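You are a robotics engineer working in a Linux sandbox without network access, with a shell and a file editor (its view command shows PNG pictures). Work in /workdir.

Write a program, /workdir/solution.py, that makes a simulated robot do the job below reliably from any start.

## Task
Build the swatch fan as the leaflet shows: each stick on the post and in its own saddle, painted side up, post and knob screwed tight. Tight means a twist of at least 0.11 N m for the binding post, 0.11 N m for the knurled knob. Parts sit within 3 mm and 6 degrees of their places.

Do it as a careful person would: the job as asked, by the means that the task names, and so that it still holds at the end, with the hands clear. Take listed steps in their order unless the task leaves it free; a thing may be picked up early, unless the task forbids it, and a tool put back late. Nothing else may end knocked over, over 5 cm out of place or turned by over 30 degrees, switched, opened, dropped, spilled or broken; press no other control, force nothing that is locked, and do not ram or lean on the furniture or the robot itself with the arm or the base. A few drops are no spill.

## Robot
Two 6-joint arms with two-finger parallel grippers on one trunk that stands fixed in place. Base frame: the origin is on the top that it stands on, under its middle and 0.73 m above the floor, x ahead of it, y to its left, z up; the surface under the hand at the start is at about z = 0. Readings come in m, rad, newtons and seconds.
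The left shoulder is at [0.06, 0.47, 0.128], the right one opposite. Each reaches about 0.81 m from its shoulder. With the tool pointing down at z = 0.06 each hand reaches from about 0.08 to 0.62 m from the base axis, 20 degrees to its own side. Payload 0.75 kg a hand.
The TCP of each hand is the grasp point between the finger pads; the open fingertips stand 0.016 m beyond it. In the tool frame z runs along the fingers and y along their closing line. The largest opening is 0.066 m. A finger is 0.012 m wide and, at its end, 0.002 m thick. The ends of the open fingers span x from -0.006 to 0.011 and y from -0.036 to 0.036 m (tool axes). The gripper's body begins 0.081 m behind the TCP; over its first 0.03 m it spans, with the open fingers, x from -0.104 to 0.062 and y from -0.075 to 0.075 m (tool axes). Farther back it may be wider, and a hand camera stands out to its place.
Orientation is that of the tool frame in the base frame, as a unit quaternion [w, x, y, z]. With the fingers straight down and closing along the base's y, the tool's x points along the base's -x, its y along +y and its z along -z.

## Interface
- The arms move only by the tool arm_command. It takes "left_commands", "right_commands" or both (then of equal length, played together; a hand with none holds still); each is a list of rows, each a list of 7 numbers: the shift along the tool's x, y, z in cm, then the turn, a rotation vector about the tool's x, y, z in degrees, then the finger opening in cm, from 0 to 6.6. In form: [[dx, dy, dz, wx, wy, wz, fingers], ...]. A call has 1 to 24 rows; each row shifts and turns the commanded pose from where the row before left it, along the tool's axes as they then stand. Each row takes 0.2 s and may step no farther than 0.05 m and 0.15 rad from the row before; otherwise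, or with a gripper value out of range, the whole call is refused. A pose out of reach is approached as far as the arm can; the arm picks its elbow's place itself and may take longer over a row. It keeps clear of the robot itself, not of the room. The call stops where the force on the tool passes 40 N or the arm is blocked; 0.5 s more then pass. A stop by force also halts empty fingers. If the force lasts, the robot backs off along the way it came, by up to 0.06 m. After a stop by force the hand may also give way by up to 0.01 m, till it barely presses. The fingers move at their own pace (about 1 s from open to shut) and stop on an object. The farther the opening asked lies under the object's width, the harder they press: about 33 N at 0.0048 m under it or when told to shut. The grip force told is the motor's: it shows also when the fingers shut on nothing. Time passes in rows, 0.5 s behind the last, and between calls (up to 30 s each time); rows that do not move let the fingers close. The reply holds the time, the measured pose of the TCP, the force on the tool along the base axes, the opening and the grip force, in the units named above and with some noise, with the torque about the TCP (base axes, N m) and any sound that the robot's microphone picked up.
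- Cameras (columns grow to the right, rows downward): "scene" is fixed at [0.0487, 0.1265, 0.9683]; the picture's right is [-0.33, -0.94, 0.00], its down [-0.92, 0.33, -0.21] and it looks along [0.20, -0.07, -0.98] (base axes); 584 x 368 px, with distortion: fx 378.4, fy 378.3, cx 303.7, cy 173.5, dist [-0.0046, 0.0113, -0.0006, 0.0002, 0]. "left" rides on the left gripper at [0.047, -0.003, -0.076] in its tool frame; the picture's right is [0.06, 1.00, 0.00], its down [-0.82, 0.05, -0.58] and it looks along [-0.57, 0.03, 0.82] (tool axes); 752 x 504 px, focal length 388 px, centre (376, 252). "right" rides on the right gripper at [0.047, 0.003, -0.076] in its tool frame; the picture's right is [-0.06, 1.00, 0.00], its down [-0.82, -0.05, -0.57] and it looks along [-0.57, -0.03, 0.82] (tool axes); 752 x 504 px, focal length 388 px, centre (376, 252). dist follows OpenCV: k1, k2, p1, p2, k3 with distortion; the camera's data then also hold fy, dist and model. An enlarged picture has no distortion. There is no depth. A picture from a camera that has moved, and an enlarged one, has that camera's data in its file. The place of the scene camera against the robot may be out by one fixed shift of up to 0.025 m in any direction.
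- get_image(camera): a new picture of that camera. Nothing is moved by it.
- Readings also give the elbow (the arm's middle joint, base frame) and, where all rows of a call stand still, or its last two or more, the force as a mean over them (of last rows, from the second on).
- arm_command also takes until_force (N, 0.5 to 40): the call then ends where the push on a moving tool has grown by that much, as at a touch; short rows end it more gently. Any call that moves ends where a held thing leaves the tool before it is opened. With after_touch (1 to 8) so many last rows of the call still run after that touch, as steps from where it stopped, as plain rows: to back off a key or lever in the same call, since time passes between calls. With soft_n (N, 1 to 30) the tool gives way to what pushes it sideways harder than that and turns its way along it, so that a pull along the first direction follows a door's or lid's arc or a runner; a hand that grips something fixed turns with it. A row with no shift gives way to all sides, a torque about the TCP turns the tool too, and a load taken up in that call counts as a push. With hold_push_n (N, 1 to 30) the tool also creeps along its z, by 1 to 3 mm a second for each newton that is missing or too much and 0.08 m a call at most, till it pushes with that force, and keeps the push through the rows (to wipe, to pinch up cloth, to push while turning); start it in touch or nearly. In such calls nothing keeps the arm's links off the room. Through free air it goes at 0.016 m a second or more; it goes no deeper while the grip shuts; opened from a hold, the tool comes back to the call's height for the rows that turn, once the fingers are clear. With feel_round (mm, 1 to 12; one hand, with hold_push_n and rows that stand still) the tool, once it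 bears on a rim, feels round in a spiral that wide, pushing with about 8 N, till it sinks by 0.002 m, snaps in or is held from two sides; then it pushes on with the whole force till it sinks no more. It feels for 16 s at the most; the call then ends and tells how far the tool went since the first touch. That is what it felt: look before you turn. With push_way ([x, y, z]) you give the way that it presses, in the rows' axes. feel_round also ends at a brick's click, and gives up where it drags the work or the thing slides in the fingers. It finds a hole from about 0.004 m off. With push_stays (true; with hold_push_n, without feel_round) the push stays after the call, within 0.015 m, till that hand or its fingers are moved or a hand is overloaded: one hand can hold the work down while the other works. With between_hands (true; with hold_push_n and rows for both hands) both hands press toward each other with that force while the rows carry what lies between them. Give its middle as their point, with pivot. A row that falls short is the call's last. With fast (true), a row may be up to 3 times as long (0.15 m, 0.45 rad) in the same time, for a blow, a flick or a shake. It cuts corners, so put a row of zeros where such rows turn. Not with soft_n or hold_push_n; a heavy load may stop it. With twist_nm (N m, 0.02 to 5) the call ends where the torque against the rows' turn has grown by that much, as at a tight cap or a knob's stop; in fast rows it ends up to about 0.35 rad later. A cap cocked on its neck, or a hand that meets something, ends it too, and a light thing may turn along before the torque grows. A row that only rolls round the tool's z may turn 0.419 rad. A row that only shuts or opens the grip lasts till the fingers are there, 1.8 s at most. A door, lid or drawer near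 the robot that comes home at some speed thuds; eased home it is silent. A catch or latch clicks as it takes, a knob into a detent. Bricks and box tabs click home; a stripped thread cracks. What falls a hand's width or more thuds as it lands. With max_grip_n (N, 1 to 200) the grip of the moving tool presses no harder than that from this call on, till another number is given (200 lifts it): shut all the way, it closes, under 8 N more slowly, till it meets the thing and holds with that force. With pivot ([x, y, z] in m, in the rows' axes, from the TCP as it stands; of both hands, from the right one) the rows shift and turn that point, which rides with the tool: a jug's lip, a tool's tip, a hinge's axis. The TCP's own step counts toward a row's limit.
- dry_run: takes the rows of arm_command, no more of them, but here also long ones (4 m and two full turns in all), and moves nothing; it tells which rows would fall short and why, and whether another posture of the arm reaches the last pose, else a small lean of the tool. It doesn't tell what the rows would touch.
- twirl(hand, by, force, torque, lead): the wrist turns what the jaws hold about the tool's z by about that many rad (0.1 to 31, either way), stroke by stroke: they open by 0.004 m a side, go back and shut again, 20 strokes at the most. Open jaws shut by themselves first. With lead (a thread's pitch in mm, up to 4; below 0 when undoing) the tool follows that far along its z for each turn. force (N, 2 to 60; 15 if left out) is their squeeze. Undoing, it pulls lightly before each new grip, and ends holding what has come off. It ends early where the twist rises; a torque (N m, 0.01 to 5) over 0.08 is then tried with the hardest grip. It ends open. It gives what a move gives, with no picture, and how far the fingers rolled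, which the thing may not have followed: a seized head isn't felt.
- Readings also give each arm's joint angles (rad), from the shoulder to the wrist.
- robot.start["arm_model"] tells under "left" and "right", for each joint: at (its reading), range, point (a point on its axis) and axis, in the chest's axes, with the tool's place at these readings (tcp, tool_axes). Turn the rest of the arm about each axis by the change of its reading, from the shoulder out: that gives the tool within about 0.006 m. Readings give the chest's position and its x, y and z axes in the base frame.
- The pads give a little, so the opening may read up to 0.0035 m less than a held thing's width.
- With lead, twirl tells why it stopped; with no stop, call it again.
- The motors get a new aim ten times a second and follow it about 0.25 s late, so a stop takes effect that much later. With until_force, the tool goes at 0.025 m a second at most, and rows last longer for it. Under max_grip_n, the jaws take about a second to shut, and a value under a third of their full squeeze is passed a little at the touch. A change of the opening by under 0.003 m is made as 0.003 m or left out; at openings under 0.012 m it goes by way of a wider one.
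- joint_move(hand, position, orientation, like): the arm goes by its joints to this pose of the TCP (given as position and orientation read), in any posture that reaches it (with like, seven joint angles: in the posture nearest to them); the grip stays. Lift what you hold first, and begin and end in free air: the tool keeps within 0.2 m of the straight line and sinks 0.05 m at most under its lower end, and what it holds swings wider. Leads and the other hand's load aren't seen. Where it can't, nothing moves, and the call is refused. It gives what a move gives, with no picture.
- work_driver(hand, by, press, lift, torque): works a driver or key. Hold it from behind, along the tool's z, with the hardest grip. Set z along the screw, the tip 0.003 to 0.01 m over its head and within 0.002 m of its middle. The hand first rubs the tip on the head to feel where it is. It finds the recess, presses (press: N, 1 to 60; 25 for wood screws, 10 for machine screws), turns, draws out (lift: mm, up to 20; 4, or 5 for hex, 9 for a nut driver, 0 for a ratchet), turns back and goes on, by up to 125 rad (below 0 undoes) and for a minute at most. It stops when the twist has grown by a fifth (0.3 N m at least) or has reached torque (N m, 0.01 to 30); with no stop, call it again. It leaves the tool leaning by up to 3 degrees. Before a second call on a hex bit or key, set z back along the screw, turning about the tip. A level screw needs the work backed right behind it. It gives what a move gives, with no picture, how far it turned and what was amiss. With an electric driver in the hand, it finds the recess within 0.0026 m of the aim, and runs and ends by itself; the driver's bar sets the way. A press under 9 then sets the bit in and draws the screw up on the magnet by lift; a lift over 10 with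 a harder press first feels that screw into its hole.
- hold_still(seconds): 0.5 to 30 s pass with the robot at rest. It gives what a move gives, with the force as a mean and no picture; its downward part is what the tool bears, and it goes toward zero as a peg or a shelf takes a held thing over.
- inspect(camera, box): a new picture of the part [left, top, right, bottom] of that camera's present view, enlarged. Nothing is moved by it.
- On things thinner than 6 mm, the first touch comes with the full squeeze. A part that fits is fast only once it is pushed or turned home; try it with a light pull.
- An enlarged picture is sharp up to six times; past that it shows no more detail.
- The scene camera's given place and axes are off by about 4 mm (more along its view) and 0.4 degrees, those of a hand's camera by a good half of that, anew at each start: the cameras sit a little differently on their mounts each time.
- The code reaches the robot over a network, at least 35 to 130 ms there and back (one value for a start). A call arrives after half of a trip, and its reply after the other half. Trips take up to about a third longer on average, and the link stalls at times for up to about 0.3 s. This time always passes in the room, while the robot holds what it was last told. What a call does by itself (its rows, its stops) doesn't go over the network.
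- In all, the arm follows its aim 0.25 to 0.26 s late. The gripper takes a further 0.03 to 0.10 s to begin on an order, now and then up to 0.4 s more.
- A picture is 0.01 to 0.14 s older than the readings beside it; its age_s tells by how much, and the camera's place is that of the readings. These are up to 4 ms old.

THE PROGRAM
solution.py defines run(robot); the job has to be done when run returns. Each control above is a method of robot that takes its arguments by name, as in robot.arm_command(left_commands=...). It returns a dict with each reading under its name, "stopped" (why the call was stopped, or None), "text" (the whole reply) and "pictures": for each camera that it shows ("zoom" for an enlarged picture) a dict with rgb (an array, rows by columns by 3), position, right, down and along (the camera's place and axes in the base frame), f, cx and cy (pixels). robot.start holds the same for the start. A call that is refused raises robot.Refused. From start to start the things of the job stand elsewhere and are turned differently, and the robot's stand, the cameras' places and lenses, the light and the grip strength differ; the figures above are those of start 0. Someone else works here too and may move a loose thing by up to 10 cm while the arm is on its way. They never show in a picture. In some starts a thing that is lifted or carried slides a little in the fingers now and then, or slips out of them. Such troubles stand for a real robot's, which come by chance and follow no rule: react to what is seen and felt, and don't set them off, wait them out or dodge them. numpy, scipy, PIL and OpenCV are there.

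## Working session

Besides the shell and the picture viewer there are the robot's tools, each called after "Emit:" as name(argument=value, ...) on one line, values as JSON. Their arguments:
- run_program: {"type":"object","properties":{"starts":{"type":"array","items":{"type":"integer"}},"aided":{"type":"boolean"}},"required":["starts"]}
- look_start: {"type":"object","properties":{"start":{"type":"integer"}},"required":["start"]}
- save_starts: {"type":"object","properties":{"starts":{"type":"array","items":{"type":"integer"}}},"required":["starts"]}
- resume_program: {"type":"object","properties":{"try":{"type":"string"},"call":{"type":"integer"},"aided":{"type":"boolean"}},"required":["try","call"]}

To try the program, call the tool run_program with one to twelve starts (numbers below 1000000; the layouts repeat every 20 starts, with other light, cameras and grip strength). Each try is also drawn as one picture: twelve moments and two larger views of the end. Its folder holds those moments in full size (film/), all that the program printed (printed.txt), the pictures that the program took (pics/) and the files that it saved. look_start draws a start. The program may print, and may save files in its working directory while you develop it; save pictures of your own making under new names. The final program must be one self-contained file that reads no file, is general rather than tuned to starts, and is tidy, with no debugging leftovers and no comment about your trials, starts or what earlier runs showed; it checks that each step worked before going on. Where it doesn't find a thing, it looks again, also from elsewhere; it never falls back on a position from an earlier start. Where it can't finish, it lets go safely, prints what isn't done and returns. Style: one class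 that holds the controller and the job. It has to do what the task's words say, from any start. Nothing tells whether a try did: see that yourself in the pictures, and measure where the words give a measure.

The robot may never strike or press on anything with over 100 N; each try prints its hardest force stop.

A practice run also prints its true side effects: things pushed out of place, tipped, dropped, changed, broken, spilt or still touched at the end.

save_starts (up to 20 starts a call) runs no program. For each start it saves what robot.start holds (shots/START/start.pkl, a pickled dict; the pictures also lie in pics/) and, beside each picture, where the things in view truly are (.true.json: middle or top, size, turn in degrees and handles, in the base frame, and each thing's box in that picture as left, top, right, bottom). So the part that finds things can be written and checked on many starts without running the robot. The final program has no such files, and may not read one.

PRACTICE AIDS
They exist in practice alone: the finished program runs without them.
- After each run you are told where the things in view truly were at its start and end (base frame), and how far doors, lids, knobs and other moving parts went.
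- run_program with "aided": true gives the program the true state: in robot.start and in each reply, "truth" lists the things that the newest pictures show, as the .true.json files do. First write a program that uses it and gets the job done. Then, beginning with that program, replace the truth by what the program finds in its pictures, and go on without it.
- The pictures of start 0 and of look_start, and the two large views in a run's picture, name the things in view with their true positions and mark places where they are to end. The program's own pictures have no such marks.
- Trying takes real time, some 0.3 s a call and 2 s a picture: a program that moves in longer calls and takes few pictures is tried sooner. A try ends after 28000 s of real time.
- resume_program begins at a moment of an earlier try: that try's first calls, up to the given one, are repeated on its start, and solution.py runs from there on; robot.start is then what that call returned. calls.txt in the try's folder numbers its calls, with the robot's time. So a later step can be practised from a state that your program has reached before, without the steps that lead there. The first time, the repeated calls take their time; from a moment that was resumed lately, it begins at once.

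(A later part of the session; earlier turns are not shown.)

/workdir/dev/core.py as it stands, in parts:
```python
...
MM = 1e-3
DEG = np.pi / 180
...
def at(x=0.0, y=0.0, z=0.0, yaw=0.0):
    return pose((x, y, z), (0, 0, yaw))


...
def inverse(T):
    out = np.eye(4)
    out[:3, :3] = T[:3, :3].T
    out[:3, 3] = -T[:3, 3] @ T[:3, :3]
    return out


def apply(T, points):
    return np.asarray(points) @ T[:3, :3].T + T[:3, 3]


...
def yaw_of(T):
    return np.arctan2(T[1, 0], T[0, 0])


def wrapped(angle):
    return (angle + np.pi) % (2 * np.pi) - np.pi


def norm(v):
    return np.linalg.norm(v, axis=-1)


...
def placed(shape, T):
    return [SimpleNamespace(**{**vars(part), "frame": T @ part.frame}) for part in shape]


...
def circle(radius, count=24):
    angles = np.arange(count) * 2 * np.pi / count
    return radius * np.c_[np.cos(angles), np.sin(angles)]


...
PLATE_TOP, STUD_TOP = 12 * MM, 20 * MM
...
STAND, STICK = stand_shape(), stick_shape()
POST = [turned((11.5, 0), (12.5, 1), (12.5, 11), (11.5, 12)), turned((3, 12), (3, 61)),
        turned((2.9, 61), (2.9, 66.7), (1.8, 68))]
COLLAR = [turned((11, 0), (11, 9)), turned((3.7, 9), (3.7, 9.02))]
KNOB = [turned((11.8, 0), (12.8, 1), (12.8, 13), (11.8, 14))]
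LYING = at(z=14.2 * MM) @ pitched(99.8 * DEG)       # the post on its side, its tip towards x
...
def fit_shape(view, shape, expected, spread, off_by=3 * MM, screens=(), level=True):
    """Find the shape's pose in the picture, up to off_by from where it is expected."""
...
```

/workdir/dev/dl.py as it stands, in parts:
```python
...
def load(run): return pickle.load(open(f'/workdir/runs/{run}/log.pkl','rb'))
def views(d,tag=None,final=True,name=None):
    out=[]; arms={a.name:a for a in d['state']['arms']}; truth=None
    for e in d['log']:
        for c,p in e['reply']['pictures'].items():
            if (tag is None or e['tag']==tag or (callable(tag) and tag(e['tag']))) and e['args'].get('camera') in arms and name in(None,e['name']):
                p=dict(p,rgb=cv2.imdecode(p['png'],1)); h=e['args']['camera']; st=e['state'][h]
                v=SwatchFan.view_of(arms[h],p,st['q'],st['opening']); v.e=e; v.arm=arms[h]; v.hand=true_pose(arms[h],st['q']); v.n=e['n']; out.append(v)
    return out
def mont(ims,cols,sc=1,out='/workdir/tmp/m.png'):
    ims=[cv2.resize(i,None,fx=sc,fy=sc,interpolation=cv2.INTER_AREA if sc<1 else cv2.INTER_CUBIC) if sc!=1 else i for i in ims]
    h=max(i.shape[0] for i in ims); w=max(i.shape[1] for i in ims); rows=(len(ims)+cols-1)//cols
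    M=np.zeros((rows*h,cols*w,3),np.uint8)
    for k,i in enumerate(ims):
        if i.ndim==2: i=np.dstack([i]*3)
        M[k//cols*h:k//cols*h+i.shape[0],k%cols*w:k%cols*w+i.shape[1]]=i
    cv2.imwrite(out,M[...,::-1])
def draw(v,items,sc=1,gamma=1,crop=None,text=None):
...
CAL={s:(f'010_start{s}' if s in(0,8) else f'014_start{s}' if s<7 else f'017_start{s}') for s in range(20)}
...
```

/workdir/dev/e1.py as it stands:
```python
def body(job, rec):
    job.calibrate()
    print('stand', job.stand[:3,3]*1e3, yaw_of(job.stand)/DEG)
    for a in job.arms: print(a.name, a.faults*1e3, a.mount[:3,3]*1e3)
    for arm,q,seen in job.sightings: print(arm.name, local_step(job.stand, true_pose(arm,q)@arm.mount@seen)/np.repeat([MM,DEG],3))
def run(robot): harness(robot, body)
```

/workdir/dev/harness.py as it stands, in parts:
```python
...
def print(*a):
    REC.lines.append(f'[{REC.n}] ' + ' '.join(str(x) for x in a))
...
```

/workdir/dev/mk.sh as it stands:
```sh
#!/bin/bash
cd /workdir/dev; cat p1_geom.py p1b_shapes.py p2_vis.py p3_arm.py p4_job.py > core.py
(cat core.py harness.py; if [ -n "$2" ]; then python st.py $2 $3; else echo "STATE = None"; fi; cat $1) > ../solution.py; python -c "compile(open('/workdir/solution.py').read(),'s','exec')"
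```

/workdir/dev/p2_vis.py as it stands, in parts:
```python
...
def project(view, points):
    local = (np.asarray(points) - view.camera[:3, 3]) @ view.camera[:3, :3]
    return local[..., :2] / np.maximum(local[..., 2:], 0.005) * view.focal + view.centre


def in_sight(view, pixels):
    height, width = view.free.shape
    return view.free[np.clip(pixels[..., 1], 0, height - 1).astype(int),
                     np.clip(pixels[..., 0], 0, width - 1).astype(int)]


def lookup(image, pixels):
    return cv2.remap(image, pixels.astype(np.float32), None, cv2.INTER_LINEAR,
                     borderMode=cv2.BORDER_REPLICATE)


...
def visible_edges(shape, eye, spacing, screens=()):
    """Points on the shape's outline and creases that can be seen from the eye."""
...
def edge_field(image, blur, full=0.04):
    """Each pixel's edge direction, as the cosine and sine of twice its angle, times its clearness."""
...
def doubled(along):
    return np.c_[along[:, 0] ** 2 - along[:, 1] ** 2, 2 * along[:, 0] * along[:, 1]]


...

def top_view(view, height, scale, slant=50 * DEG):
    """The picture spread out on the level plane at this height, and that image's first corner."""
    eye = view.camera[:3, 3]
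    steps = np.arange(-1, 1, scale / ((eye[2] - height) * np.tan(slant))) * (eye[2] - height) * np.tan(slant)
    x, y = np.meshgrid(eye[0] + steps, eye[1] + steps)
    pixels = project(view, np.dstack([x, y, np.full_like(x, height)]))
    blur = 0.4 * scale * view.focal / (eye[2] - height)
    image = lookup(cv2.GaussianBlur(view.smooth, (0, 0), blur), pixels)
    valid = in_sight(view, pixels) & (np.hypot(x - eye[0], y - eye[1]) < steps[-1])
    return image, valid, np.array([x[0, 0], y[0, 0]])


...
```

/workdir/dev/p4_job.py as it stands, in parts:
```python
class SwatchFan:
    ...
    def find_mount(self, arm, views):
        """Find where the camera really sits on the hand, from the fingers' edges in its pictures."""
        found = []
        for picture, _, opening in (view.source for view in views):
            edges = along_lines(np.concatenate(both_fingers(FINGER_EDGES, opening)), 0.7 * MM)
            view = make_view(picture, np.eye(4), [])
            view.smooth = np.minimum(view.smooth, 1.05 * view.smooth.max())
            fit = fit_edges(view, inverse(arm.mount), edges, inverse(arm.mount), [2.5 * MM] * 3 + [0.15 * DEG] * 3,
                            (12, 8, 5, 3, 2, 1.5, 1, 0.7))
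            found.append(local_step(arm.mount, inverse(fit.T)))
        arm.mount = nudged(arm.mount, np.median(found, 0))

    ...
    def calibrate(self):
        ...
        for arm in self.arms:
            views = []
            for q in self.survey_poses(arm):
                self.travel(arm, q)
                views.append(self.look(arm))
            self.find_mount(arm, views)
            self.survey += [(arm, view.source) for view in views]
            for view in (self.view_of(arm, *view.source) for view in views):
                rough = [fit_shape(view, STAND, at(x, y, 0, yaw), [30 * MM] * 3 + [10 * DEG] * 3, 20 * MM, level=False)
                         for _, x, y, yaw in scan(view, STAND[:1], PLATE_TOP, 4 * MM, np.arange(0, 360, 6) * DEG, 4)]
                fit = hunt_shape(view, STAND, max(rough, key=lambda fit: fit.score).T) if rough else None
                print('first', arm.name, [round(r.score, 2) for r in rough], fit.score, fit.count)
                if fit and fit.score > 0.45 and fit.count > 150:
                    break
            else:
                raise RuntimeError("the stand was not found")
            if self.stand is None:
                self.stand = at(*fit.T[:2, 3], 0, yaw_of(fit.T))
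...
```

View /workdir/tmp/m.png

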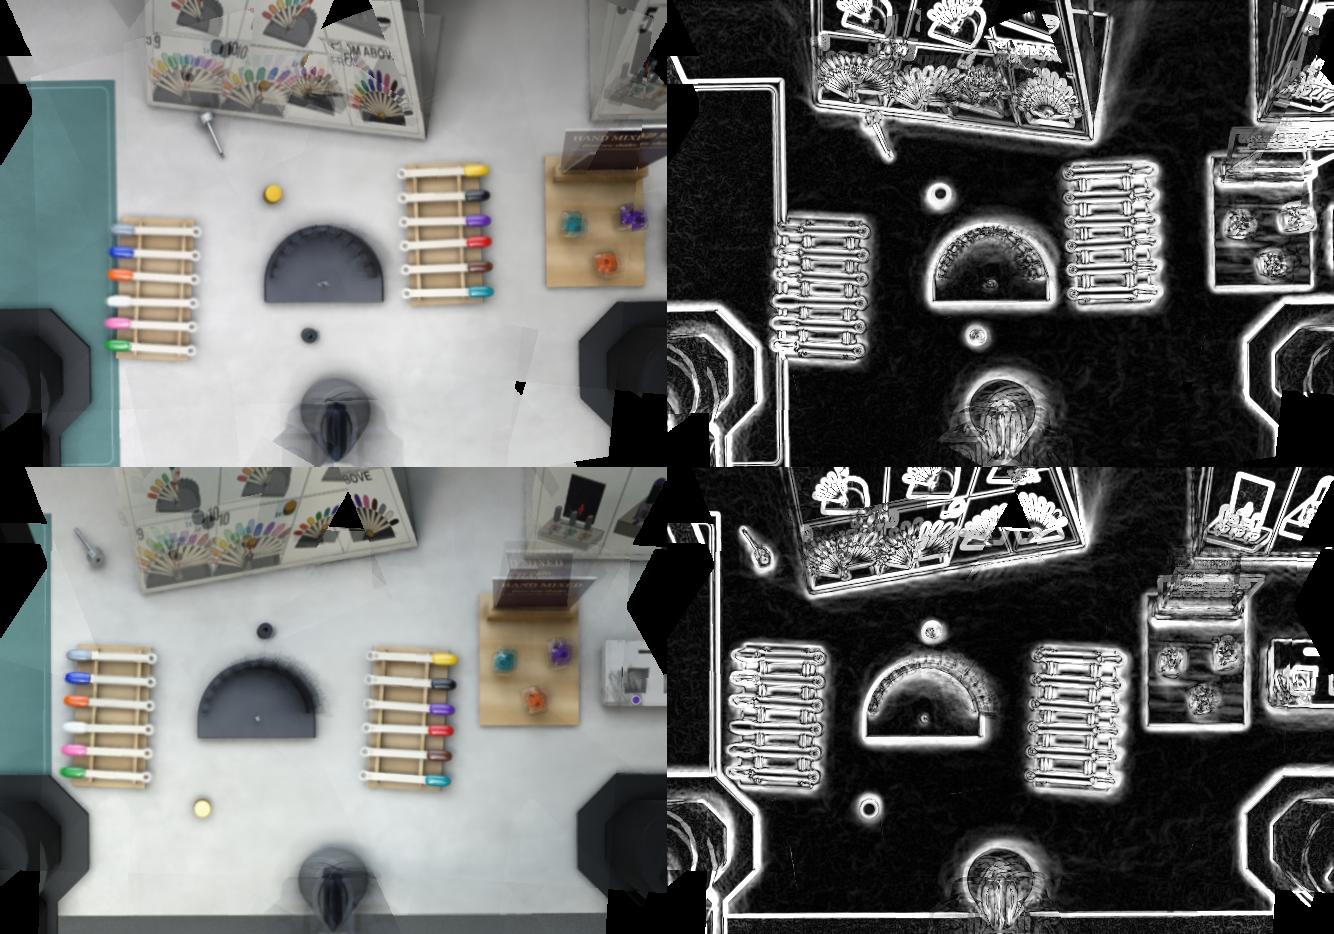

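```bash
cd /workdir/dev && python - <<'E'
s=open('p2_vis.py').read()
i=s.index('def top_view')
s=s[:i]+'''def table_map(views, height, scale, low=(-0.08, -0.52), high=(0.64, 0.52)):
    """The pictures merged on the level plane at this height, those from straight above counting most."""
    x, y = np.meshgrid(*(np.arange(a, b, scale) for a, b in zip(low, high)))
    points = np.dstack([x, y, np.full_like(x, height)])
    layers, total = 0, 1e-4
    for view in views:
        eye = view.camera[:3, 3]
        pixels = project(view, points)
        image = lookup(cv2.GaussianBlur(view.smooth, (0, 0), 0.4 * scale * view.focal / (eye[2] - height)), pixels)
        slant = norm(points[..., :2] - eye[:2]) / (eye[2] - height)
        weight = cv2.erode(in_sight(view, pixels).astype(np.uint8), np.ones((3, 3))) * np.exp(-(slant / 0.6) ** 2)
        field = edge_field(image, 0.8, full=0.07)
        layers = layers + np.dstack([field, norm(field), image]) * weight[..., None]
        total = total + weight[..., None]
    layers = (layers / total).astype(np.float32)
    return SimpleNamespace(edges=cv2.split(layers[..., :3]), colours=layers[..., 3:], points=points, scale=scale)


def scan(plan, shape, yaws, count, alone=0.0):
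    """The best matches (score, x, y, yaw) of the shape's outline on a table map.

    alone says how much edges in a band round the shape count against it."""
    points, ways = visible_edges(shape, np.array([0, 0, 50.0]), plan.scale / 2)
    flat = abs(ways[:, 2]) < 0.7
    points, ways = points[flat], ways[flat] / norm(ways[flat, :2])[:, None]
    half = int((norm(points[:, :2]).max() + 12 * MM) / plan.scale) + 2
    scores = []
    for yaw in yaws:
        cells = np.round(apply(at(yaw=yaw), points)[:, :2] / plan.scale).astype(np.int32) + half
        kernel = np.zeros((2 * half + 1, 2 * half + 1, 3), np.float32)
        np.add.at(kernel[..., :2], (cells[:, 1], cells[:, 0]), doubled(apply(at(yaw=yaw), ways)) / len(cells))
        outside = cv2.fillConvexPoly(np.ones(kernel.shape[:2], np.uint8), cv2.convexHull(cells), 0)
        band = abs(cv2.distanceTransform(outside, cv2.DIST_L2, 3) * plan.scale - 9 * MM) < 3 * MM
        kernel[..., 2] = -alone * band / band.sum()
        scores.append(sum(cv2.filter2D(layer, -1, part, borderType=cv2.BORDER_CONSTANT)
                          for layer, part in zip(plan.edges, cv2.split(kernel)) if part.any()))
    best, which = np.max(scores, 0), np.argmax(scores, 0)
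    apart = 2 * int(12 * MM / plan.scale) + 1
    rows, columns = np.nonzero((best == cv2.dilate(best, np.ones((apart, apart)))) & (best > 0.05))
    return sorted(((best[r, c], *plan.points[r, c, :2], yaws[which[r, c]]) for r, c in zip(rows, columns)),
                  reverse=True)[:count]
'''
open('p2_vis.py','w').write(s)
s=open('p4_job.py').read()
s=s.replace("scan(view, STAND[:1], PLATE_TOP, 4 * MM, np.arange(0, 360, 6) * DEG, 4)","scan(table_map([view], PLATE_TOP, 4 * MM), STAND[:1], np.arange(0, 360, 6) * DEG, 4)")
s=s.replace("            view.smooth = np.minimum(view.smooth, 1.05 * view.smooth.max())\n","")
open('p4_job.py','w').write(s)
E
./mk.sh e1.py; cat > t13.py <<'E'
from dl import *
from multiprocessing import Pool
cv2.setNumThreads(1)
DB=pickle.load(open('db.pkl','rb'))
KINDS={'knurled knob':(KNOB,0,[0.],1),'spacer collar':(COLLAR,0,[0.],1),
 'binding post':(placed(POST,at(-0.025)@LYING),0,np.arange(0,360,8)*DEG,1),
 'swatch stick':(placed(STICK,at(-0.06)),1,np.arange(0,360,4)*DEG,0)}
def one(s):
    d=load(CAL[s]); V=[v for v in views(d) if v.hand[2,3]>0.27 and v.n<75]; out={}; tm={}
    t=time.time(); plans=[table_map(V,0.009,1.5*MM),table_map(V,0.018,2*MM)]; tm['map']=time.time()-t
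    for name,(shape,p,yaws,alone) in KINDS.items():
        t=time.time(); out[name]=scan(plans[p],shape,yaws,25,alone); tm[name]=time.time()-t
    return out,tm
if __name__=='__main__':
    R=Pool(2).map(one,range(20)); pickle.dump(R,open('scan.pkl','wb')); print(R[0][1])
    for s,(out,_) in enumerate(R):
        line=f'{s:2d}'; A=np.array([apply(DB[s]['W'],DB[s]['truth'][n][0]['centre'])[:2] for n in list(KINDS)[:3]])
        for name in KINDS:
            X=np.array([apply(DB[s]['W'],t['centre'])[:2] for t in DB[s]['truth'][name]])
            C=np.array(out[name]); D=norm(C[:,None,1:3]-X).min(1); near=D<(0.02 if 'post' in name else 0.008); other=norm(C[:,None,1:3]-A).min(1)<0.035
            line+=f' | {name[-4:]} {near.sum()} {np.round(C[near,0].min()*100) if near.any() else 0:.0f} e{D[near].max()*1e3 if near.any() else 0:.0f} fp {np.round(np.sort(C[~near&~other,0])[::-1][:2]*100).astype(int)}'
        print(line)
E
python t13.py
```

```text
{'map': 1.0659458637237549, 'knurled knob': 0.048447608947753906, 'spacer collar': 0.046790122985839844, 'binding post': 1.8034377098083496, 'swatch stick': 1.3480732440948486}
 0 | knob 1 64 e2 fp [32 22] | llar 1 39 e1 fp [15 15] | post 1 17 e11 fp [22 21] | tick 12 63 e3 fp [60 60]
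 1 | knob 1 51 e2 fp [28 17] | llar 1 47 e1 fp [9 8] | post 1 22 e8 fp [27 24] | tick 12 72 e2 fp [72 62]
 2 | knob 1 57 e2 fp [33 19] | llar 1 48 e3 fp [20 15] | post 1 19 e13 fp [19 19] | tick 12 72 e2 fp [63 63]
 3 | knob 1 48 e2 fp [22 22] | llar 1 45 e2 fp [35 19] | post 0 0 e0 fp [25 24] | tick 12 68 e3 fp [63 60]
 4 | knob 1 58 e2 fp [24 18] | llar 1 54 e0 fp [32 23] | post 0 0 e0 fp [26 24] | tick 12 76 e2 fp [65 62]
 5 | knob 1 43 e3 fp [34 18] | llar 1 55 e1 fp [18 14] | post 0 0 e0 fp [21 21] | tick 12 69 e5 fp [61 60]
 6 | knob 1 36 e2 fp [15 12] | llar 1 50 e1 fp [9 8] | post 1 19 e15 fp [26 23] | tick 12 69 e2 fp [62 61]
 7 | knob 1 57 e1 fp [26 15] | llar 1 48 e2 fp [36 19] | post 1 17 e16 fp [27 26] | tick 12 69 e2 fp [60 59]
 8 | knob 1 62 e4 fp [24 23] | llar 1 34 e3 fp [21 12] | post 0 0 e0 fp [30 22] | tick 12 64 e3 fp [65 61]
 9 | knob 1 51 e4 fp [22 16] | llar 1 51 e1 fp [14 11] | post 1 15 e3 fp [25 23] | tick 12 66 e2 fp [61 61]
10 | knob 1 60 e2 fp [19 16] | llar 1 55 e0 fp [15 12] | post 0 0 e0 fp [30 22] | tick 12 64 e2 fp [72 62]
11 | knob 1 58 e4 fp [19 16] | llar 1 45 e2 fp [15 13] | post 0 0 e0 fp [27 23] | tick 12 70 e3 fp [64 62]
12 | knob 1 36 e3 fp [20 19] | llar 1 55 e2 fp [13 12] | post 1 16 e9 fp [26 23] | tick 12 70 e2 fp [76 64]
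13 | knob 1 37 e3 fp [26 16] | llar 1 58 e1 fp [12 11] | post 1 16 e12 fp [20 19] | tick 12 75 e2 fp [68 63]
14 | knob 1 58 e3 fp [31 29] | llar 1 49 e2 fp [22 17] | post 1 16 e12 fp [32 29] | tick 12 68 e2 fp [62 59]
15 | knob 1 52 e1 fp [17 12] | llar 1 40 e2 fp [20 15] | post 0 0 e0 fp [21 21] | tick 12 69 e3 fp [62 61]
16 | knob 1 65 e3 fp [29 23] | llar 1 58 e1 fp [38 19] | post 0 0 e0 fp [30 29] | tick 12 69 e3 fp [61 58]
17 | knob 1 41 e2 fp [31 18] | llar 1 49 e3 fp [17 14] | post 0 0 e0 fp [27 21] | tick 12 71 e3 fp [62 59]
18 | knob 1 45 e3 fp [16 15] | llar 1 48 e1 fp [15 13] | post 0 0 e0 fp [28 27] | tick 12 68 e2 fp [62 61]
19 | knob 1 67 e1 fp [21 16] | llar 1 45 e2 fp [14 13] | post 1 21 e13 fp [24 21] | tick 12 70 e3 fp [62 60]
```

```bash
cd /workdir/dev && cat > t16.py <<'E'
from dl import *
DB=pickle.load(open('db.pkl','rb'))
ims=[]; POSTS={}
for s in range(20):
    d=load(CAL[s]); V=[v for v in views(d) if v.hand[2,3]>0.27 and v.n<75]
    X=apply(DB[s]['W'],DB[s]['truth']['binding post'][0]['centre'])
    ok=[v for v in V if in_sight(v,project(v,X+np.array([[0,0,0],[.02,0,0],[-.02,0,0],[0,.02,0],[0,-.02,0]]))).all()]
    ok.sort(key=lambda v:norm(v.camera[:2,3]-X[:2])); v=ok[0]
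    fs=[fit_shape(v,POST,at(*X[:2],0,y*DEG)@at(-0.034)@LYING,[5*MM,5*MM,5*MM,8*DEG,.5*DEG,.1*DEG],8*MM) for y in range(0,360,12)]
    f=max(fs,key=lambda f:f.score); POSTS[s]=f.T
    sc=[fit_shape(u,POST,f.T,[2*MM,3*MM,3*MM,3*DEG,.5*DEG,.1*DEG],5*MM).score for u in ok[:4]]
    print(s,round(f.score,2),np.round(sorted([g.score for g in fs])[-4:-1],2),np.round(sc,2))
    ims.append(draw(v,[(POST,f.T)],3,1,(260,260),s))
pickle.dump(POSTS,open('posts.pkl','wb'))
mont(ims,5,1)
E
python t16.py
```

```text
0 0.61 [0.35 0.49 0.49] [0.6  0.6  0.56 0.53]
1 0.59 [0.33 0.4  0.57] [0.57 0.55 0.57 0.59]
2 0.66 [0.36 0.51 0.65] [0.67 0.61 0.65 0.61]
3 0.63 [0.29 0.62 0.63] [0.65 0.59 0.61]
4 0.58 [0.36 0.37 0.58] [0.57 0.57 0.61]
5 0.52 [0.31 0.34 0.45] [0.52 0.6  0.61 0.62]
6 0.59 [0.38 0.44 0.45] [0.58 0.57 0.61 0.59]
7 0.6 [0.39 0.47 0.59] [0.6  0.64 0.63 0.56]
8 0.52 [0.26 0.29 0.37] [0.51 0.59 0.33 0.56]
9 0.65 [0.45 0.47 0.64] [0.65 0.7  0.68 0.61]
10 0.53 [0.36 0.37 0.51] [0.48 0.59 0.55 0.6 ]
11 0.56 [0.37 0.43 0.5 ] [0.56 0.5  0.57 0.56]
12 0.7 [0.45 0.59 0.69] [0.69 0.68 0.69 0.65]
13 0.68 [0.42 0.55 0.67] [0.68 0.67 0.66 0.64]
14 0.67 [0.37 0.5  0.67] [0.68 0.67 0.63 0.61]
15 0.6 [0.39 0.43 0.59] [0.6  0.56 0.58 0.54]
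16 0.64 [0.36 0.59 0.64] [0.64 0.66 0.57 0.6 ]
17 0.69 [0.36 0.59 0.68] [0.69 0.65 0.67 0.64]
18 0.59 [0.4  0.44 0.54] [0.56 0.6  0.58 0.64]
19 0.58 [0.3  0.35 0.57] [0.58]
```

View /workdir/tmp/m.png

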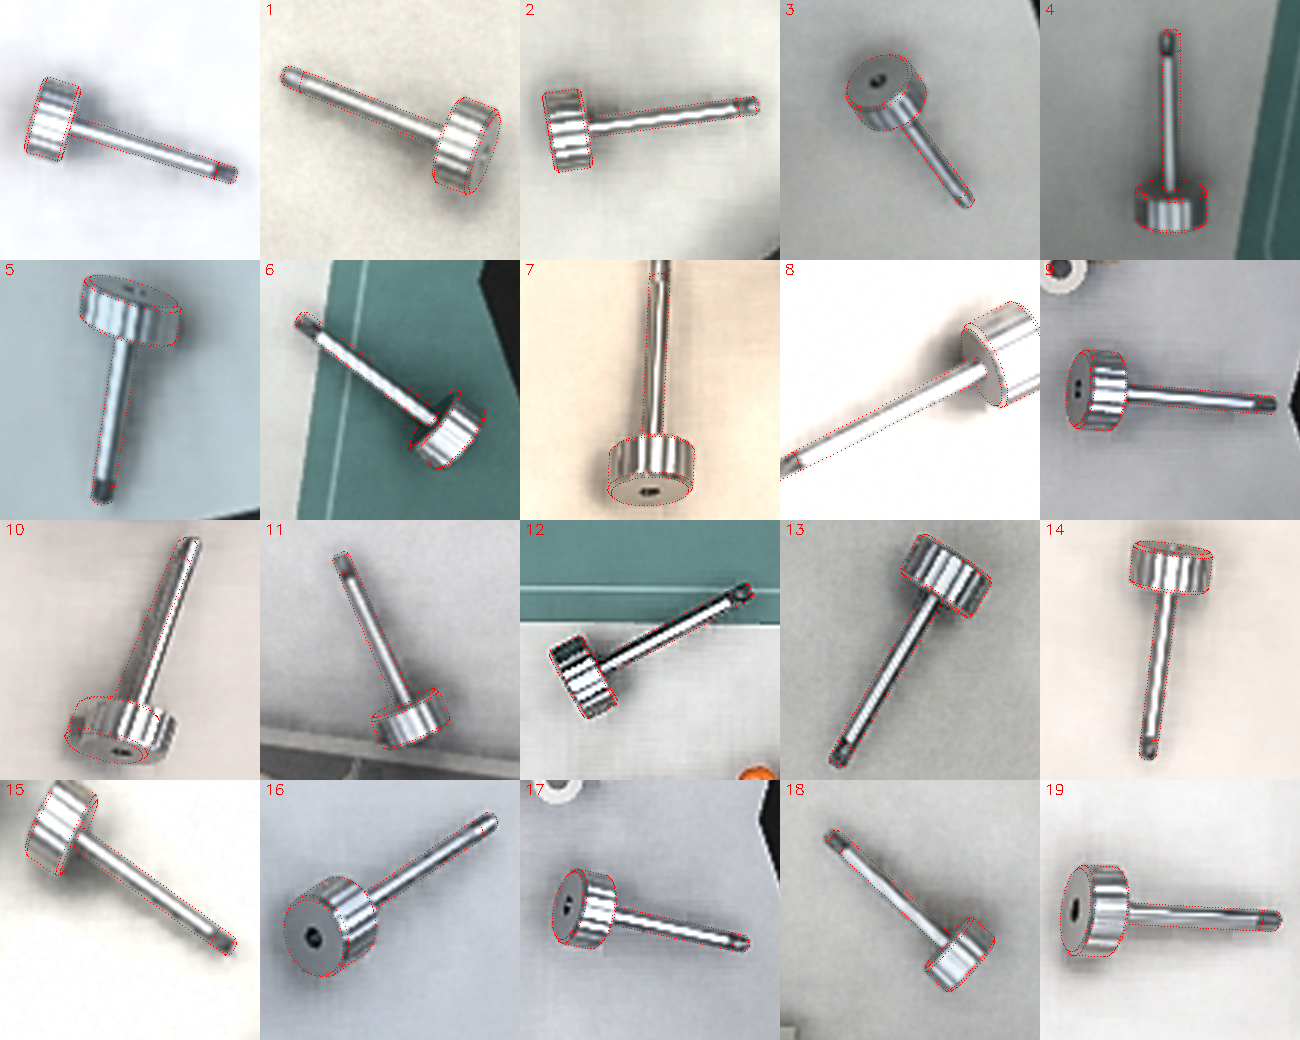

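```bash
cd /workdir/dev && cat > t17.py <<'E'
from dl import *
from multiprocessing import Pool
cv2.setNumThreads(1)
DB=pickle.load(open('db.pkl','rb')); POSTS=pickle.load(open('posts.pkl','rb'))
def blobs(plan,shape,yaws,count):
    half=int(60*MM/plan.scale); scores=[]
    def mean(mask): return cv2.filter2D(plan.edges[2],-1,(mask/mask.sum()).astype(np.float32),borderType=cv2.BORDER_CONSTANT)
    for yaw in yaws:
        masks=[cv2.fillConvexPoly(np.zeros((2*half+1,)*2,np.uint8),cv2.convexHull(np.round(apply(at(yaw=yaw)@p.frame,p.ends.reshape(-1,3))[:,:2]/plan.scale).astype(np.int32)+half),1) for p in shape]
        band=abs(cv2.distanceTransform(1-np.max(masks,0),cv2.DIST_L2,3)*plan.scale-12*MM)<3*MM
        scores.append(np.min([mean(m) for m in masks],0)-1.0*mean(band))
    best, which = np.max(scores, 0), np.argmax(scores, 0)
    apart = 2 * int(12 * MM / plan.scale) + 1
    rows, columns = np.nonzero((best == cv2.dilate(best, np.ones((apart, apart)))) & (best > 0.05))
    return sorted(((best[r, c], *plan.points[r, c, :2], yaws[which[r, c]]) for r, c in zip(rows, columns)),reverse=True)[:count]
def one(s):
    d=load(CAL[s]); V=[v for v in views(d) if v.hand[2,3]>0.27 and v.n<75]
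    plan=table_map(V,0.009,2*MM); t=time.time()
    C=np.array(blobs(plan,placed(POST[:2],at(-0.025)@LYING),np.arange(0,360,10)*DEG,40)); P=POSTS[s]@inverse(LYING)@at(0.025)
    D=norm(C[:,1:3]-P[:2,3]); k=D.argmin()
    return f'{s} rank {k} score {C[k,0]:.2f} d {D[k]*1e3:.0f} yaw {wrapped(C[k,3]-yaw_of(P))/DEG:.0f} top {C[:4,0]} t {time.time()-t:.1f}'
if __name__=='__main__':
    for l in Pool(2).map(one,range(20)): print(l)
E
python t17.py
```

```text
0 rank 26 score 0.45 d 9 yaw 5 top [0.61 0.61 0.56 0.55] t 1.2
1 rank 4 score 0.53 d 2 yaw 5 top [0.56 0.54 0.54 0.54] t 1.1
2 rank 0 score 0.55 d 3 yaw 5 top [0.55 0.53 0.53 0.5 ] t 1.1
3 rank 5 score 0.53 d 157 yaw 95 top [0.64 0.6  0.56 0.55] t 1.2
4 rank 30 score 0.42 d 3 yaw 4 top [0.6  0.57 0.55 0.52] t 1.1
5 rank 13 score 0.45 d 9 yaw -9 top [0.55 0.54 0.48 0.48] t 1.2
6 rank 0 score 0.60 d 1 yaw 1 top [0.6  0.59 0.53 0.52] t 1.2
7 rank 1 score 0.56 d 3 yaw -2 top [0.6  0.56 0.54 0.54] t 1.1
8 rank 21 score 0.46 d 5 yaw -1 top [0.58 0.57 0.56 0.55] t 1.1
9 rank 13 score 0.46 d 3 yaw -0 top [0.52 0.52 0.5  0.49] t 1.2
10 rank 25 score 0.45 d 8 yaw 10 top [0.55 0.55 0.53 0.51] t 1.1
11 rank 33 score 0.43 d 10 yaw 5 top [0.58 0.54 0.52 0.5 ] t 1.1
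12 rank 13 score 0.48 d 4 yaw 3 top [0.56 0.55 0.55 0.54] t 1.3
13 rank 13 score 0.47 d 7 yaw -3 top [0.57 0.55 0.52 0.52] t 1.2
14 rank 23 score 0.46 d 7 yaw 2 top [0.62 0.57 0.56 0.56] t 1.1
15 rank 1 score 0.58 d 7 yaw 4 top [0.59 0.58 0.53 0.52] t 1.3
16 rank 36 score 0.43 d 10 yaw 3 top [0.62 0.59 0.55 0.55] t 1.2
17 rank 24 score 0.46 d 1 yaw 2 top [0.7  0.62 0.6  0.58] t 1.1
18 rank 1 score 0.59 d 7 yaw -5 top [0.59 0.59 0.56 0.55] t 1.1
19 rank 12 score 0.48 d 4 yaw -1 top [0.59 0.54 0.54 0.53] t 1.1
```

```bash
cd /workdir/dev && cat > t15.py <<'E'
from dl import *
DB=pickle.load(open('db.pkl','rb'))
def mosaic(V,h,sc):
    x,y=np.meshgrid(np.arange(-0.08,0.62,sc),np.arange(-0.5,0.5,sc),indexing='ij'); P=np.dstack([x,y,np.full_like(x,h)])
    F=0;Wt=1e-9
    for v in V:
        px=project(v,P); eye=v.camera[:3,3]; sl=norm(P[...,:2]-eye[:2])/(eye[2]-h)
        bg=cv2.medianBlur(v.rgb,2*int(0.025*v.focal/eye[2])+1).astype(np.float32)+25
        a=np.clip(abs(np.log(v.smooth/bg)).max(2)/0.35,0,1)**1.5
        im=lookup(cv2.GaussianBlur(a,(0,0),0.4*sc*v.focal/(eye[2]-h)),px)
        w=cv2.erode((in_sight(v,px)).astype(np.uint8),np.ones((3,3)))*np.exp(-(sl/0.6)**2)
        F=F+im*w; Wt=Wt+w
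    return F/Wt
ims=[]
for s in (11,3,12,4,8,16):
    d=load(CAL[s]); V=[v for v in views(d) if v.hand[2,3]>0.27 and v.n<75]
    F=mosaic(V,0.009,2*MM); ims+=[(F*255).astype(np.uint8)[::-1,::-1]]
mont(ims,3,1)
E
python t15.py
```

```text
(no output)
```

View /workdir/tmp/m.png

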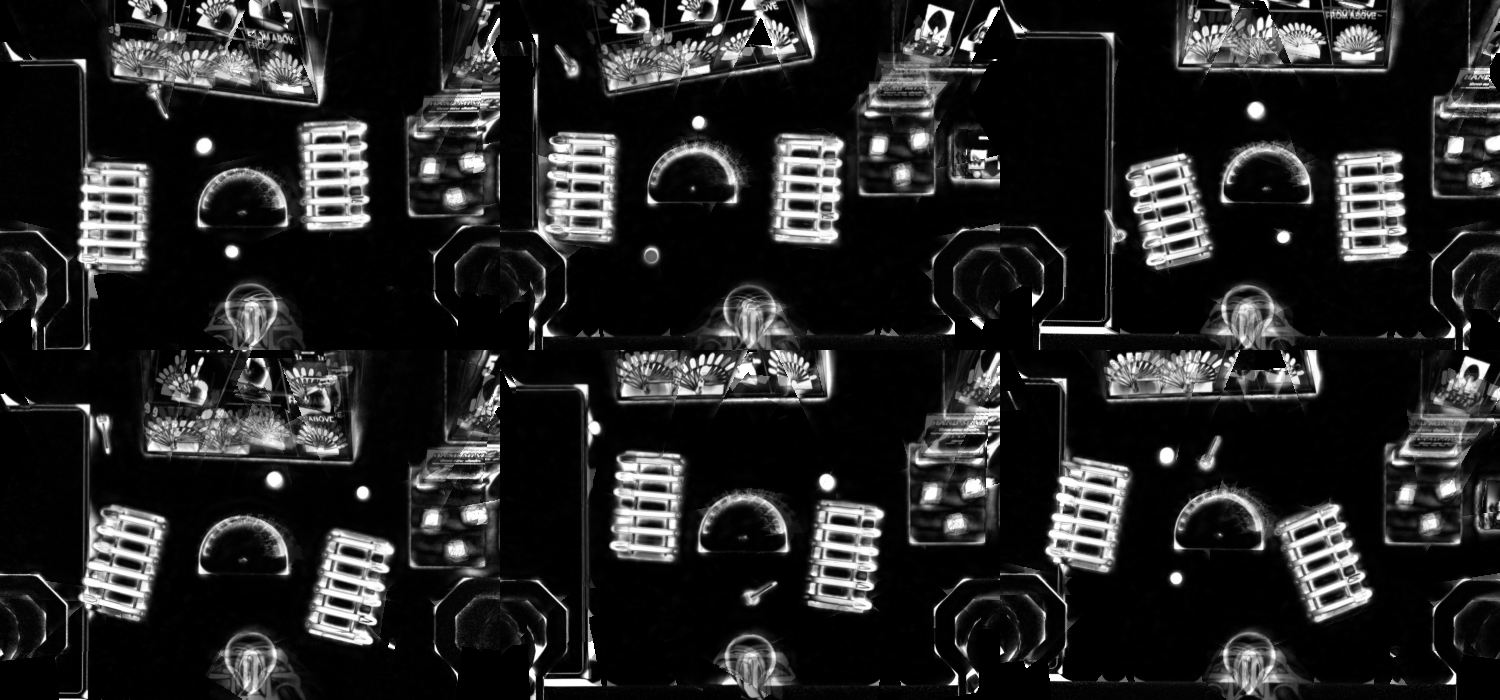

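```bash
cd /workdir/dev && cat > t17.py <<'E'
from dl import *
from multiprocessing import Pool
cv2.setNumThreads(1)
DB=pickle.load(open('db.pkl','rb')); POSTS=pickle.load(open('posts.pkl','rb'))
SH=placed(POST,at(-0.025)@LYING)
def scan2(plan,shape,yaws,count,alone):
    points, ways = visible_edges(shape, np.array([0, 0, 50.0]), plan.scale / 2)
    flat = abs(ways[:, 2]) < 0.7
    points, ways = points[flat], ways[flat] / norm(ways[flat, :2])[:, None]
    half = int((norm(points[:, :2]).max() + 16 * MM) / plan.scale) + 2
    scores = []
    for yaw in yaws:
        cells = np.round(apply(at(yaw=yaw), points)[:, :2] / plan.scale).astype(np.int32) + half
        kernel = np.zeros((2 * half + 1, 2 * half + 1, 3), np.float32)
        np.add.at(kernel[..., :2], (cells[:, 1], cells[:, 0]), doubled(apply(at(yaw=yaw), ways)) / len(cells))
        outside=np.ones(kernel.shape[:2], np.uint8); outside[cells[:,1],cells[:,0]]=0
        band = abs(cv2.distanceTransform(outside, cv2.DIST_L2, 3) * plan.scale - 12 * MM) < 3 * MM
        kernel[..., 2] = -alone * band / band.sum()
        scores.append(sum(cv2.filter2D(layer, -1, part, borderType=cv2.BORDER_CONSTANT)
                          for layer, part in zip(plan.edges, cv2.split(kernel)) if part.any()))
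    best, which = np.max(scores, 0), np.argmax(scores, 0)
    apart = 2 * int(12 * MM / plan.scale) + 1
    rows, columns = np.nonzero((best == cv2.dilate(best, np.ones((apart, apart)))) & (best > 0.0))
    return sorted(((best[r, c], *plan.points[r, c, :2], yaws[which[r, c]]) for r, c in zip(rows, columns)),reverse=True)[:count]
def verify(V,T):
    ok=[v for v in V if in_sight(v,project(v,apply(T,[(-.025,.012,.012),(-.025,-.012,.012),(.04,0,0)]))).all()]
    ok.sort(key=lambda v:norm(v.camera[:2,3]-T[:2,3])); out=[]
    if not ok: return 0,T
    fs=[fit_shape(ok[0],SH,T@at(yaw=y*DEG),[6*MM,6*MM,1*MM,.1*DEG,.1*DEG,6*DEG],14*MM) for y in (-8,0,8)]
    f=max(fs,key=lambda f:f.score)
    return np.mean([f.score]+[fit_shape(v,SH,f.T,[3*MM,3*MM,1*MM,.1*DEG,.1*DEG,2*DEG],4*MM).score for v in ok[1:4]]),f.T
def one(s):
    d=load(CAL[s]); V=[v for v in views(d) if v.hand[2,3]>0.27 and v.n<75]
    plan=table_map(V,0.009,2*MM); t=time.time()
    C=np.array(scan2(plan,SH,np.arange(0,360,10)*DEG,60,0.7)); P=POSTS[s]@inverse(LYING)@at(0.025)
    R=[verify(V,at(c[1],c[2],0,c[3])) for c in C]; sc=np.array([r[0] for r in R])
    D=np.array([norm(r[1][:2,3]-P[:2,3]) for r in R]); k=D.argmin(); o=np.argsort(-sc*(D>0.03))[:3]
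    return f'{s} rank {k} scan {C[k,0]:.2f} fit {sc[k]:.2f} d {D[k]*1e3:.0f} yaw {wrapped(yaw_of(R[k][1])-yaw_of(P))/DEG:.0f} fp {sc[o]} {C[o,0]} at {C[o[0],1:3]} t {time.time()-t:.1f}'
if __name__=='__main__':
    for l in Pool(2).map(one,range(20)): print(l)
E
python t17.py
```

```text
0 rank 48 scan 0.14 fit 0.58 d 0 yaw 0 fp [0.46 0.45 0.42] [0.22 0.26 0.14] at [0.63 0.07] t 4.9
1 rank 6 scan 0.23 fit 0.56 d 0 yaw 1 fp [0.58 0.47 0.46] [0.14 0.17 0.16] at [ 0.64 -0.22] t 5.3
2 rank 30 scan 0.16 fit 0.64 d 0 yaw -1 fp [0.47 0.33 0.31] [0.18 0.13 0.24] at [0.46 0.25] t 5.2
3 rank 56 scan 0.13 fit 0.59 d 1 yaw -1 fp [0.46 0.4  0.38] [0.14 0.13 0.13] at [ 0.55 -0.45] t 4.9
4 rank 21 scan 0.16 fit 0.58 d 0 yaw 1 fp [0.38 0.36 0.36] [0.22 0.14 0.13] at [0.64 0.02] t 5.1
5 rank 29 scan 0.14 fit 0.58 d 1 yaw 0 fp [0.43 0.41 0.4 ] [0.13 0.12 0.14] at [ 0.37 -0.41] t 6.2
6 rank 2 scan 0.26 fit 0.58 d 0 yaw 0 fp [0.42 0.41 0.37] [0.13 0.12 0.23] at [0.   0.49] t 5.2
7 rank 5 scan 0.25 fit 0.64 d 0 yaw -0 fp [0.51 0.46 0.46] [0.18 0.18 0.21] at [ 0.6  -0.07] t 5.2
8 rank 27 scan 0.16 fit 0.54 d 1 yaw 0 fp [0.38 0.37 0.36] [0.17 0.14 0.18] at [-0.05  0.04] t 5.7
9 rank 14 scan 0.18 fit 0.66 d 0 yaw -0 fp [0.45 0.43 0.34] [0.17 0.16 0.19] at [ 0.63 -0.32] t 5.2
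10 rank 11 scan 0.20 fit 0.54 d 4 yaw 7 fp [0.57 0.52 0.45] [0.15 0.16 0.16] at [ 0.62 -0.22] t 5.1
11 rank 20 scan 0.16 fit 0.41 d 157 yaw 65 fp [0.41 0.37 0.37] [0.16 0.22 0.19] at [0.56 0.25] t 5.3
12 rank 13 scan 0.18 fit 0.67 d 0 yaw 1 fp [0.42 0.41 0.38] [0.19 0.16 0.37] at [ 0.34 -0.49] t 5.3
13 rank 33 scan 0.15 fit 0.66 d 0 yaw 1 fp [0.45 0.44 0.43] [0.13 0.26 0.16] at [ 0.63 -0.09] t 5.1
14 rank 16 scan 0.22 fit 0.65 d 0 yaw 0 fp [0.48 0.45 0.41] [0.16 0.15 0.15] at [0.62 0.12] t 5.4
15 rank 56 scan 0.12 fit 0.57 d 0 yaw 0 fp [0.4  0.38 0.31] [0.21 0.12 0.14] at [0.63 0.  ] t 4.4
16 rank 23 scan 0.17 fit 0.62 d 1 yaw -1 fp [0.37 0.36 0.36] [0.15 0.25 0.22] at [0.53 0.27] t 5.6
17 rank 15 scan 0.18 fit 0.66 d 0 yaw 0 fp [0.47 0.45 0.34] [0.13 0.14 0.25] at [ 0.63 -0.19] t 5.1
18 rank 23 scan 0.16 fit 0.58 d 2 yaw 2 fp [0.47 0.41 0.38] [0.14 0.13 0.17] at [ 0.62 -0.12] t 5.4
19 rank 2 scan 0.25 fit 0.60 d 0 yaw -0 fp [0.53 0.44 0.43] [0.13 0.14 0.15] at [ 0.48 -0.51] t 6.0
```

```bash
cd /workdir/dev && python - <<'E'
s=open('p2_vis.py').read()
i=s.index('def table_map')
s=s[:i]+'''def table_map(views, height, scale, low=(-0.08, -0.52), high=(0.64, 0.52)):
    """The pictures merged on the level plane at this height, those from straight above counting most.

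    The map holds the edges, and how much each spot stands out from what lies round it."""
    x, y = np.meshgrid(*(np.arange(a, b, scale) for a, b in zip(low, high)))
    points = np.dstack([x, y, np.full_like(x, height)])
    layers, total = 0, 1e-4
    for view in views:
        eye = view.camera[:3, 3]
        per_metre, pixels = view.focal / (eye[2] - height), project(view, points)
        ground = cv2.medianBlur(view.rgb, 2 * int(25 * MM * per_metre) + 1) + np.float32(25)
        odd = np.clip(abs(np.log(view.smooth / ground)).max(2) / 0.35, 0, 1) ** 1.5
        image = lookup(cv2.GaussianBlur(np.dstack([view.smooth, odd]), (0, 0), 0.4 * scale * per_metre), pixels)
        slant = norm(points[..., :2] - eye[:2]) / (eye[2] - height)
        weight = cv2.erode(in_sight(view, pixels).astype(np.uint8), np.ones((3, 3))) * np.exp(-(slant / 0.6) ** 2)
        layers = layers + np.dstack([edge_field(image[..., :3], 0.8, 0.07), image[..., 3]]) * weight[..., None]
        total = total + weight[..., None]
    *edges, odd = cv2.split((layers / total).astype(np.float32))
    return SimpleNamespace(edges=edges, odd=odd, points=points, scale=scale)


def peaks(plan, score, count):
    """Rows and columns of the highest local peaks of a score over a table map."""
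    apart = 2 * int(12 * MM / plan.scale) + 1
    cells = np.argwhere((score == cv2.dilate(score, np.ones((apart, apart)))) & (score > 0.08))
    return sorted(map(tuple, cells), key=lambda cell: -score[cell])[:count]


def scan(plan, shape, yaws, count):
    """The level poses at which the shape's outline matches a table map best."""
    points, ways = visible_edges(shape, np.array([0, 0, 50.0]), plan.scale / 2)
    flat = abs(ways[:, 2]) < 0.7
    points, ways = points[flat], ways[flat] / norm(ways[flat, :2])[:, None]
    half = int(norm(points[:, :2]).max() / plan.scale) + 2
    scores = []
    for yaw in yaws:
        cells = np.round(apply(at(yaw=yaw), points)[:, :2] / plan.scale).astype(int) + half
        kernel = np.zeros((2 * half + 1, 2 * half + 1, 2), np.float32)
        np.add.at(kernel, (cells[:, 1], cells[:, 0]), doubled(apply(at(yaw=yaw), ways)) / len(cells))
        scores.append(sum(cv2.filter2D(layer, -1, part, borderType=cv2.BORDER_CONSTANT)
                          for layer, part in zip(plan.edges, cv2.split(kernel))))
    which = np.argmax(scores, 0)
    return [at(*plan.points[cell][:2], 0, yaws[which[cell]]) for cell in peaks(plan, np.max(scores, 0), count)]


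def spots(plan, count):
    """Small things that lie alone on a table map; each pose points along what sticks out from it."""
    steps = np.arange(-16, 17) * 2 * MM
    radius = np.hypot(*np.meshgrid(steps, steps))
    core, band = radius < 13 * MM, abs(radius - 26 * MM) < 5 * MM
    score = cv2.filter2D(plan.odd, -1, core / core.sum() - band / band.sum())
    rays = circle(1, 72)[:, None] * np.arange(16, 56, 2)[:, None] * MM / plan.scale
    return [at(*plan.points[cell][:2], 0, 5 * DEG * np.sqrt(lookup(plan.odd, rays + cell[::-1])).mean(1).argmax())
            for cell in peaks(plan, score, count)]
'''
open('p2_vis.py','w').write(s)
s=open('p4_job.py').read()
s=s.replace("""fit_shape(view, STAND, at(x, y, 0, yaw), [30""","""fit_shape(view, STAND, T, [30""").replace("for _, x, y, yaw in scan(","for T in scan(")
open('p4_job.py','w').write(s)
E
./mk.sh e1.py; cat > t17.py <<'E'
from dl import *
from multiprocessing import Pool
cv2.setNumThreads(1)
DB=pickle.load(open('db.pkl','rb')); POSTS=pickle.load(open('posts.pkl','rb'))
def one(s):
    d=load(CAL[s]); V=[v for v in views(d) if v.hand[2,3]>0.27 and v.n<75]
    t=time.time(); plan=table_map(V,0.011,2*MM)
    C=spots(plan,80); P=POSTS[s]@inverse(LYING)@at(0.006); line=f'{s} {len(C)}'
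    for X in (P[:2,3],*[apply(DB[s]['W'],DB[s]['truth'][n][0]['centre'])[:2] for n in('knurled knob','spacer collar')]):
        D=np.array([norm(c[:2,3]-X) for c in C]); k=D.argmin(); line+=f' | rank {k} d {D[k]*1e3:.0f}'
        if X is not None and line.count('|')==1: line+=f' yaw {wrapped(yaw_of(C[k])-yaw_of(P))/DEG:.0f}'
    return line+f' t {time.time()-t:.1f}'
if __name__=='__main__':
    for l in Pool(2).map(one,range(20)): print(l)
E
python t17.py
```

```text
0 80 | rank 13 d 3 yaw -5 | rank 0 d 2 | rank 1 d 4 t 1.0
1 80 | rank 12 d 5 yaw 0 | rank 26 d 5 | rank 1 d 2 t 1.0
2 80 | rank 6 d 5 yaw 0 | rank 0 d 1 | rank 1 d 3 t 0.9
3 80 | rank 7 d 1 yaw -0 | rank 24 d 4 | rank 0 d 3 t 1.0
4 80 | rank 8 d 1 yaw -131 | rank 0 d 0 | rank 1 d 3 t 0.9
5 80 | rank 8 d 4 yaw 1 | rank 1 d 1 | rank 0 d 4 t 0.9
6 80 | rank 2 d 4 yaw 1 | rank 12 d 7 | rank 0 d 1 t 0.8
7 80 | rank 3 d 2 yaw -2 | rank 0 d 3 | rank 1 d 1 t 0.8
8 80 | rank 7 d 8 yaw -1 | rank 0 d 0 | rank 1 d 2 t 0.8
9 80 | rank 7 d 2 yaw 5 | rank 0 d 3 | rank 1 d 1 t 0.8
10 80 | rank 8 d 5 yaw 10 | rank 0 d 1 | rank 1 d 1 t 0.8
11 80 | rank 26 d 8 yaw 135 | rank 0 d 1 | rank 1 d 2 t 0.8
12 80 | rank 14 d 4 yaw -2 | rank 0 d 1 | rank 1 d 1 t 0.8
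13 80 | rank 6 d 3 yaw 2 | rank 8 d 4 | rank 0 d 4 t 0.9
14 80 | rank 11 d 3 yaw -3 | rank 0 d 4 | rank 1 d 3 t 1.0
15 80 | rank 10 d 10 yaw -1 | rank 0 d 1 | rank 1 d 3 t 0.8
16 80 | rank 8 d 2 yaw -2 | rank 0 d 2 | rank 1 d 1 t 1.0
17 80 | rank 8 d 0 yaw 7 | rank 4 d 6 | rank 0 d 3 t 0.9
18 80 | rank 6 d 10 yaw 0 | rank 1 d 1 | rank 0 d 3 t 0.9
19 80 | rank 9 d 1 yaw -6 | rank 0 d 0 | rank 1 d 1 t 0.9
```

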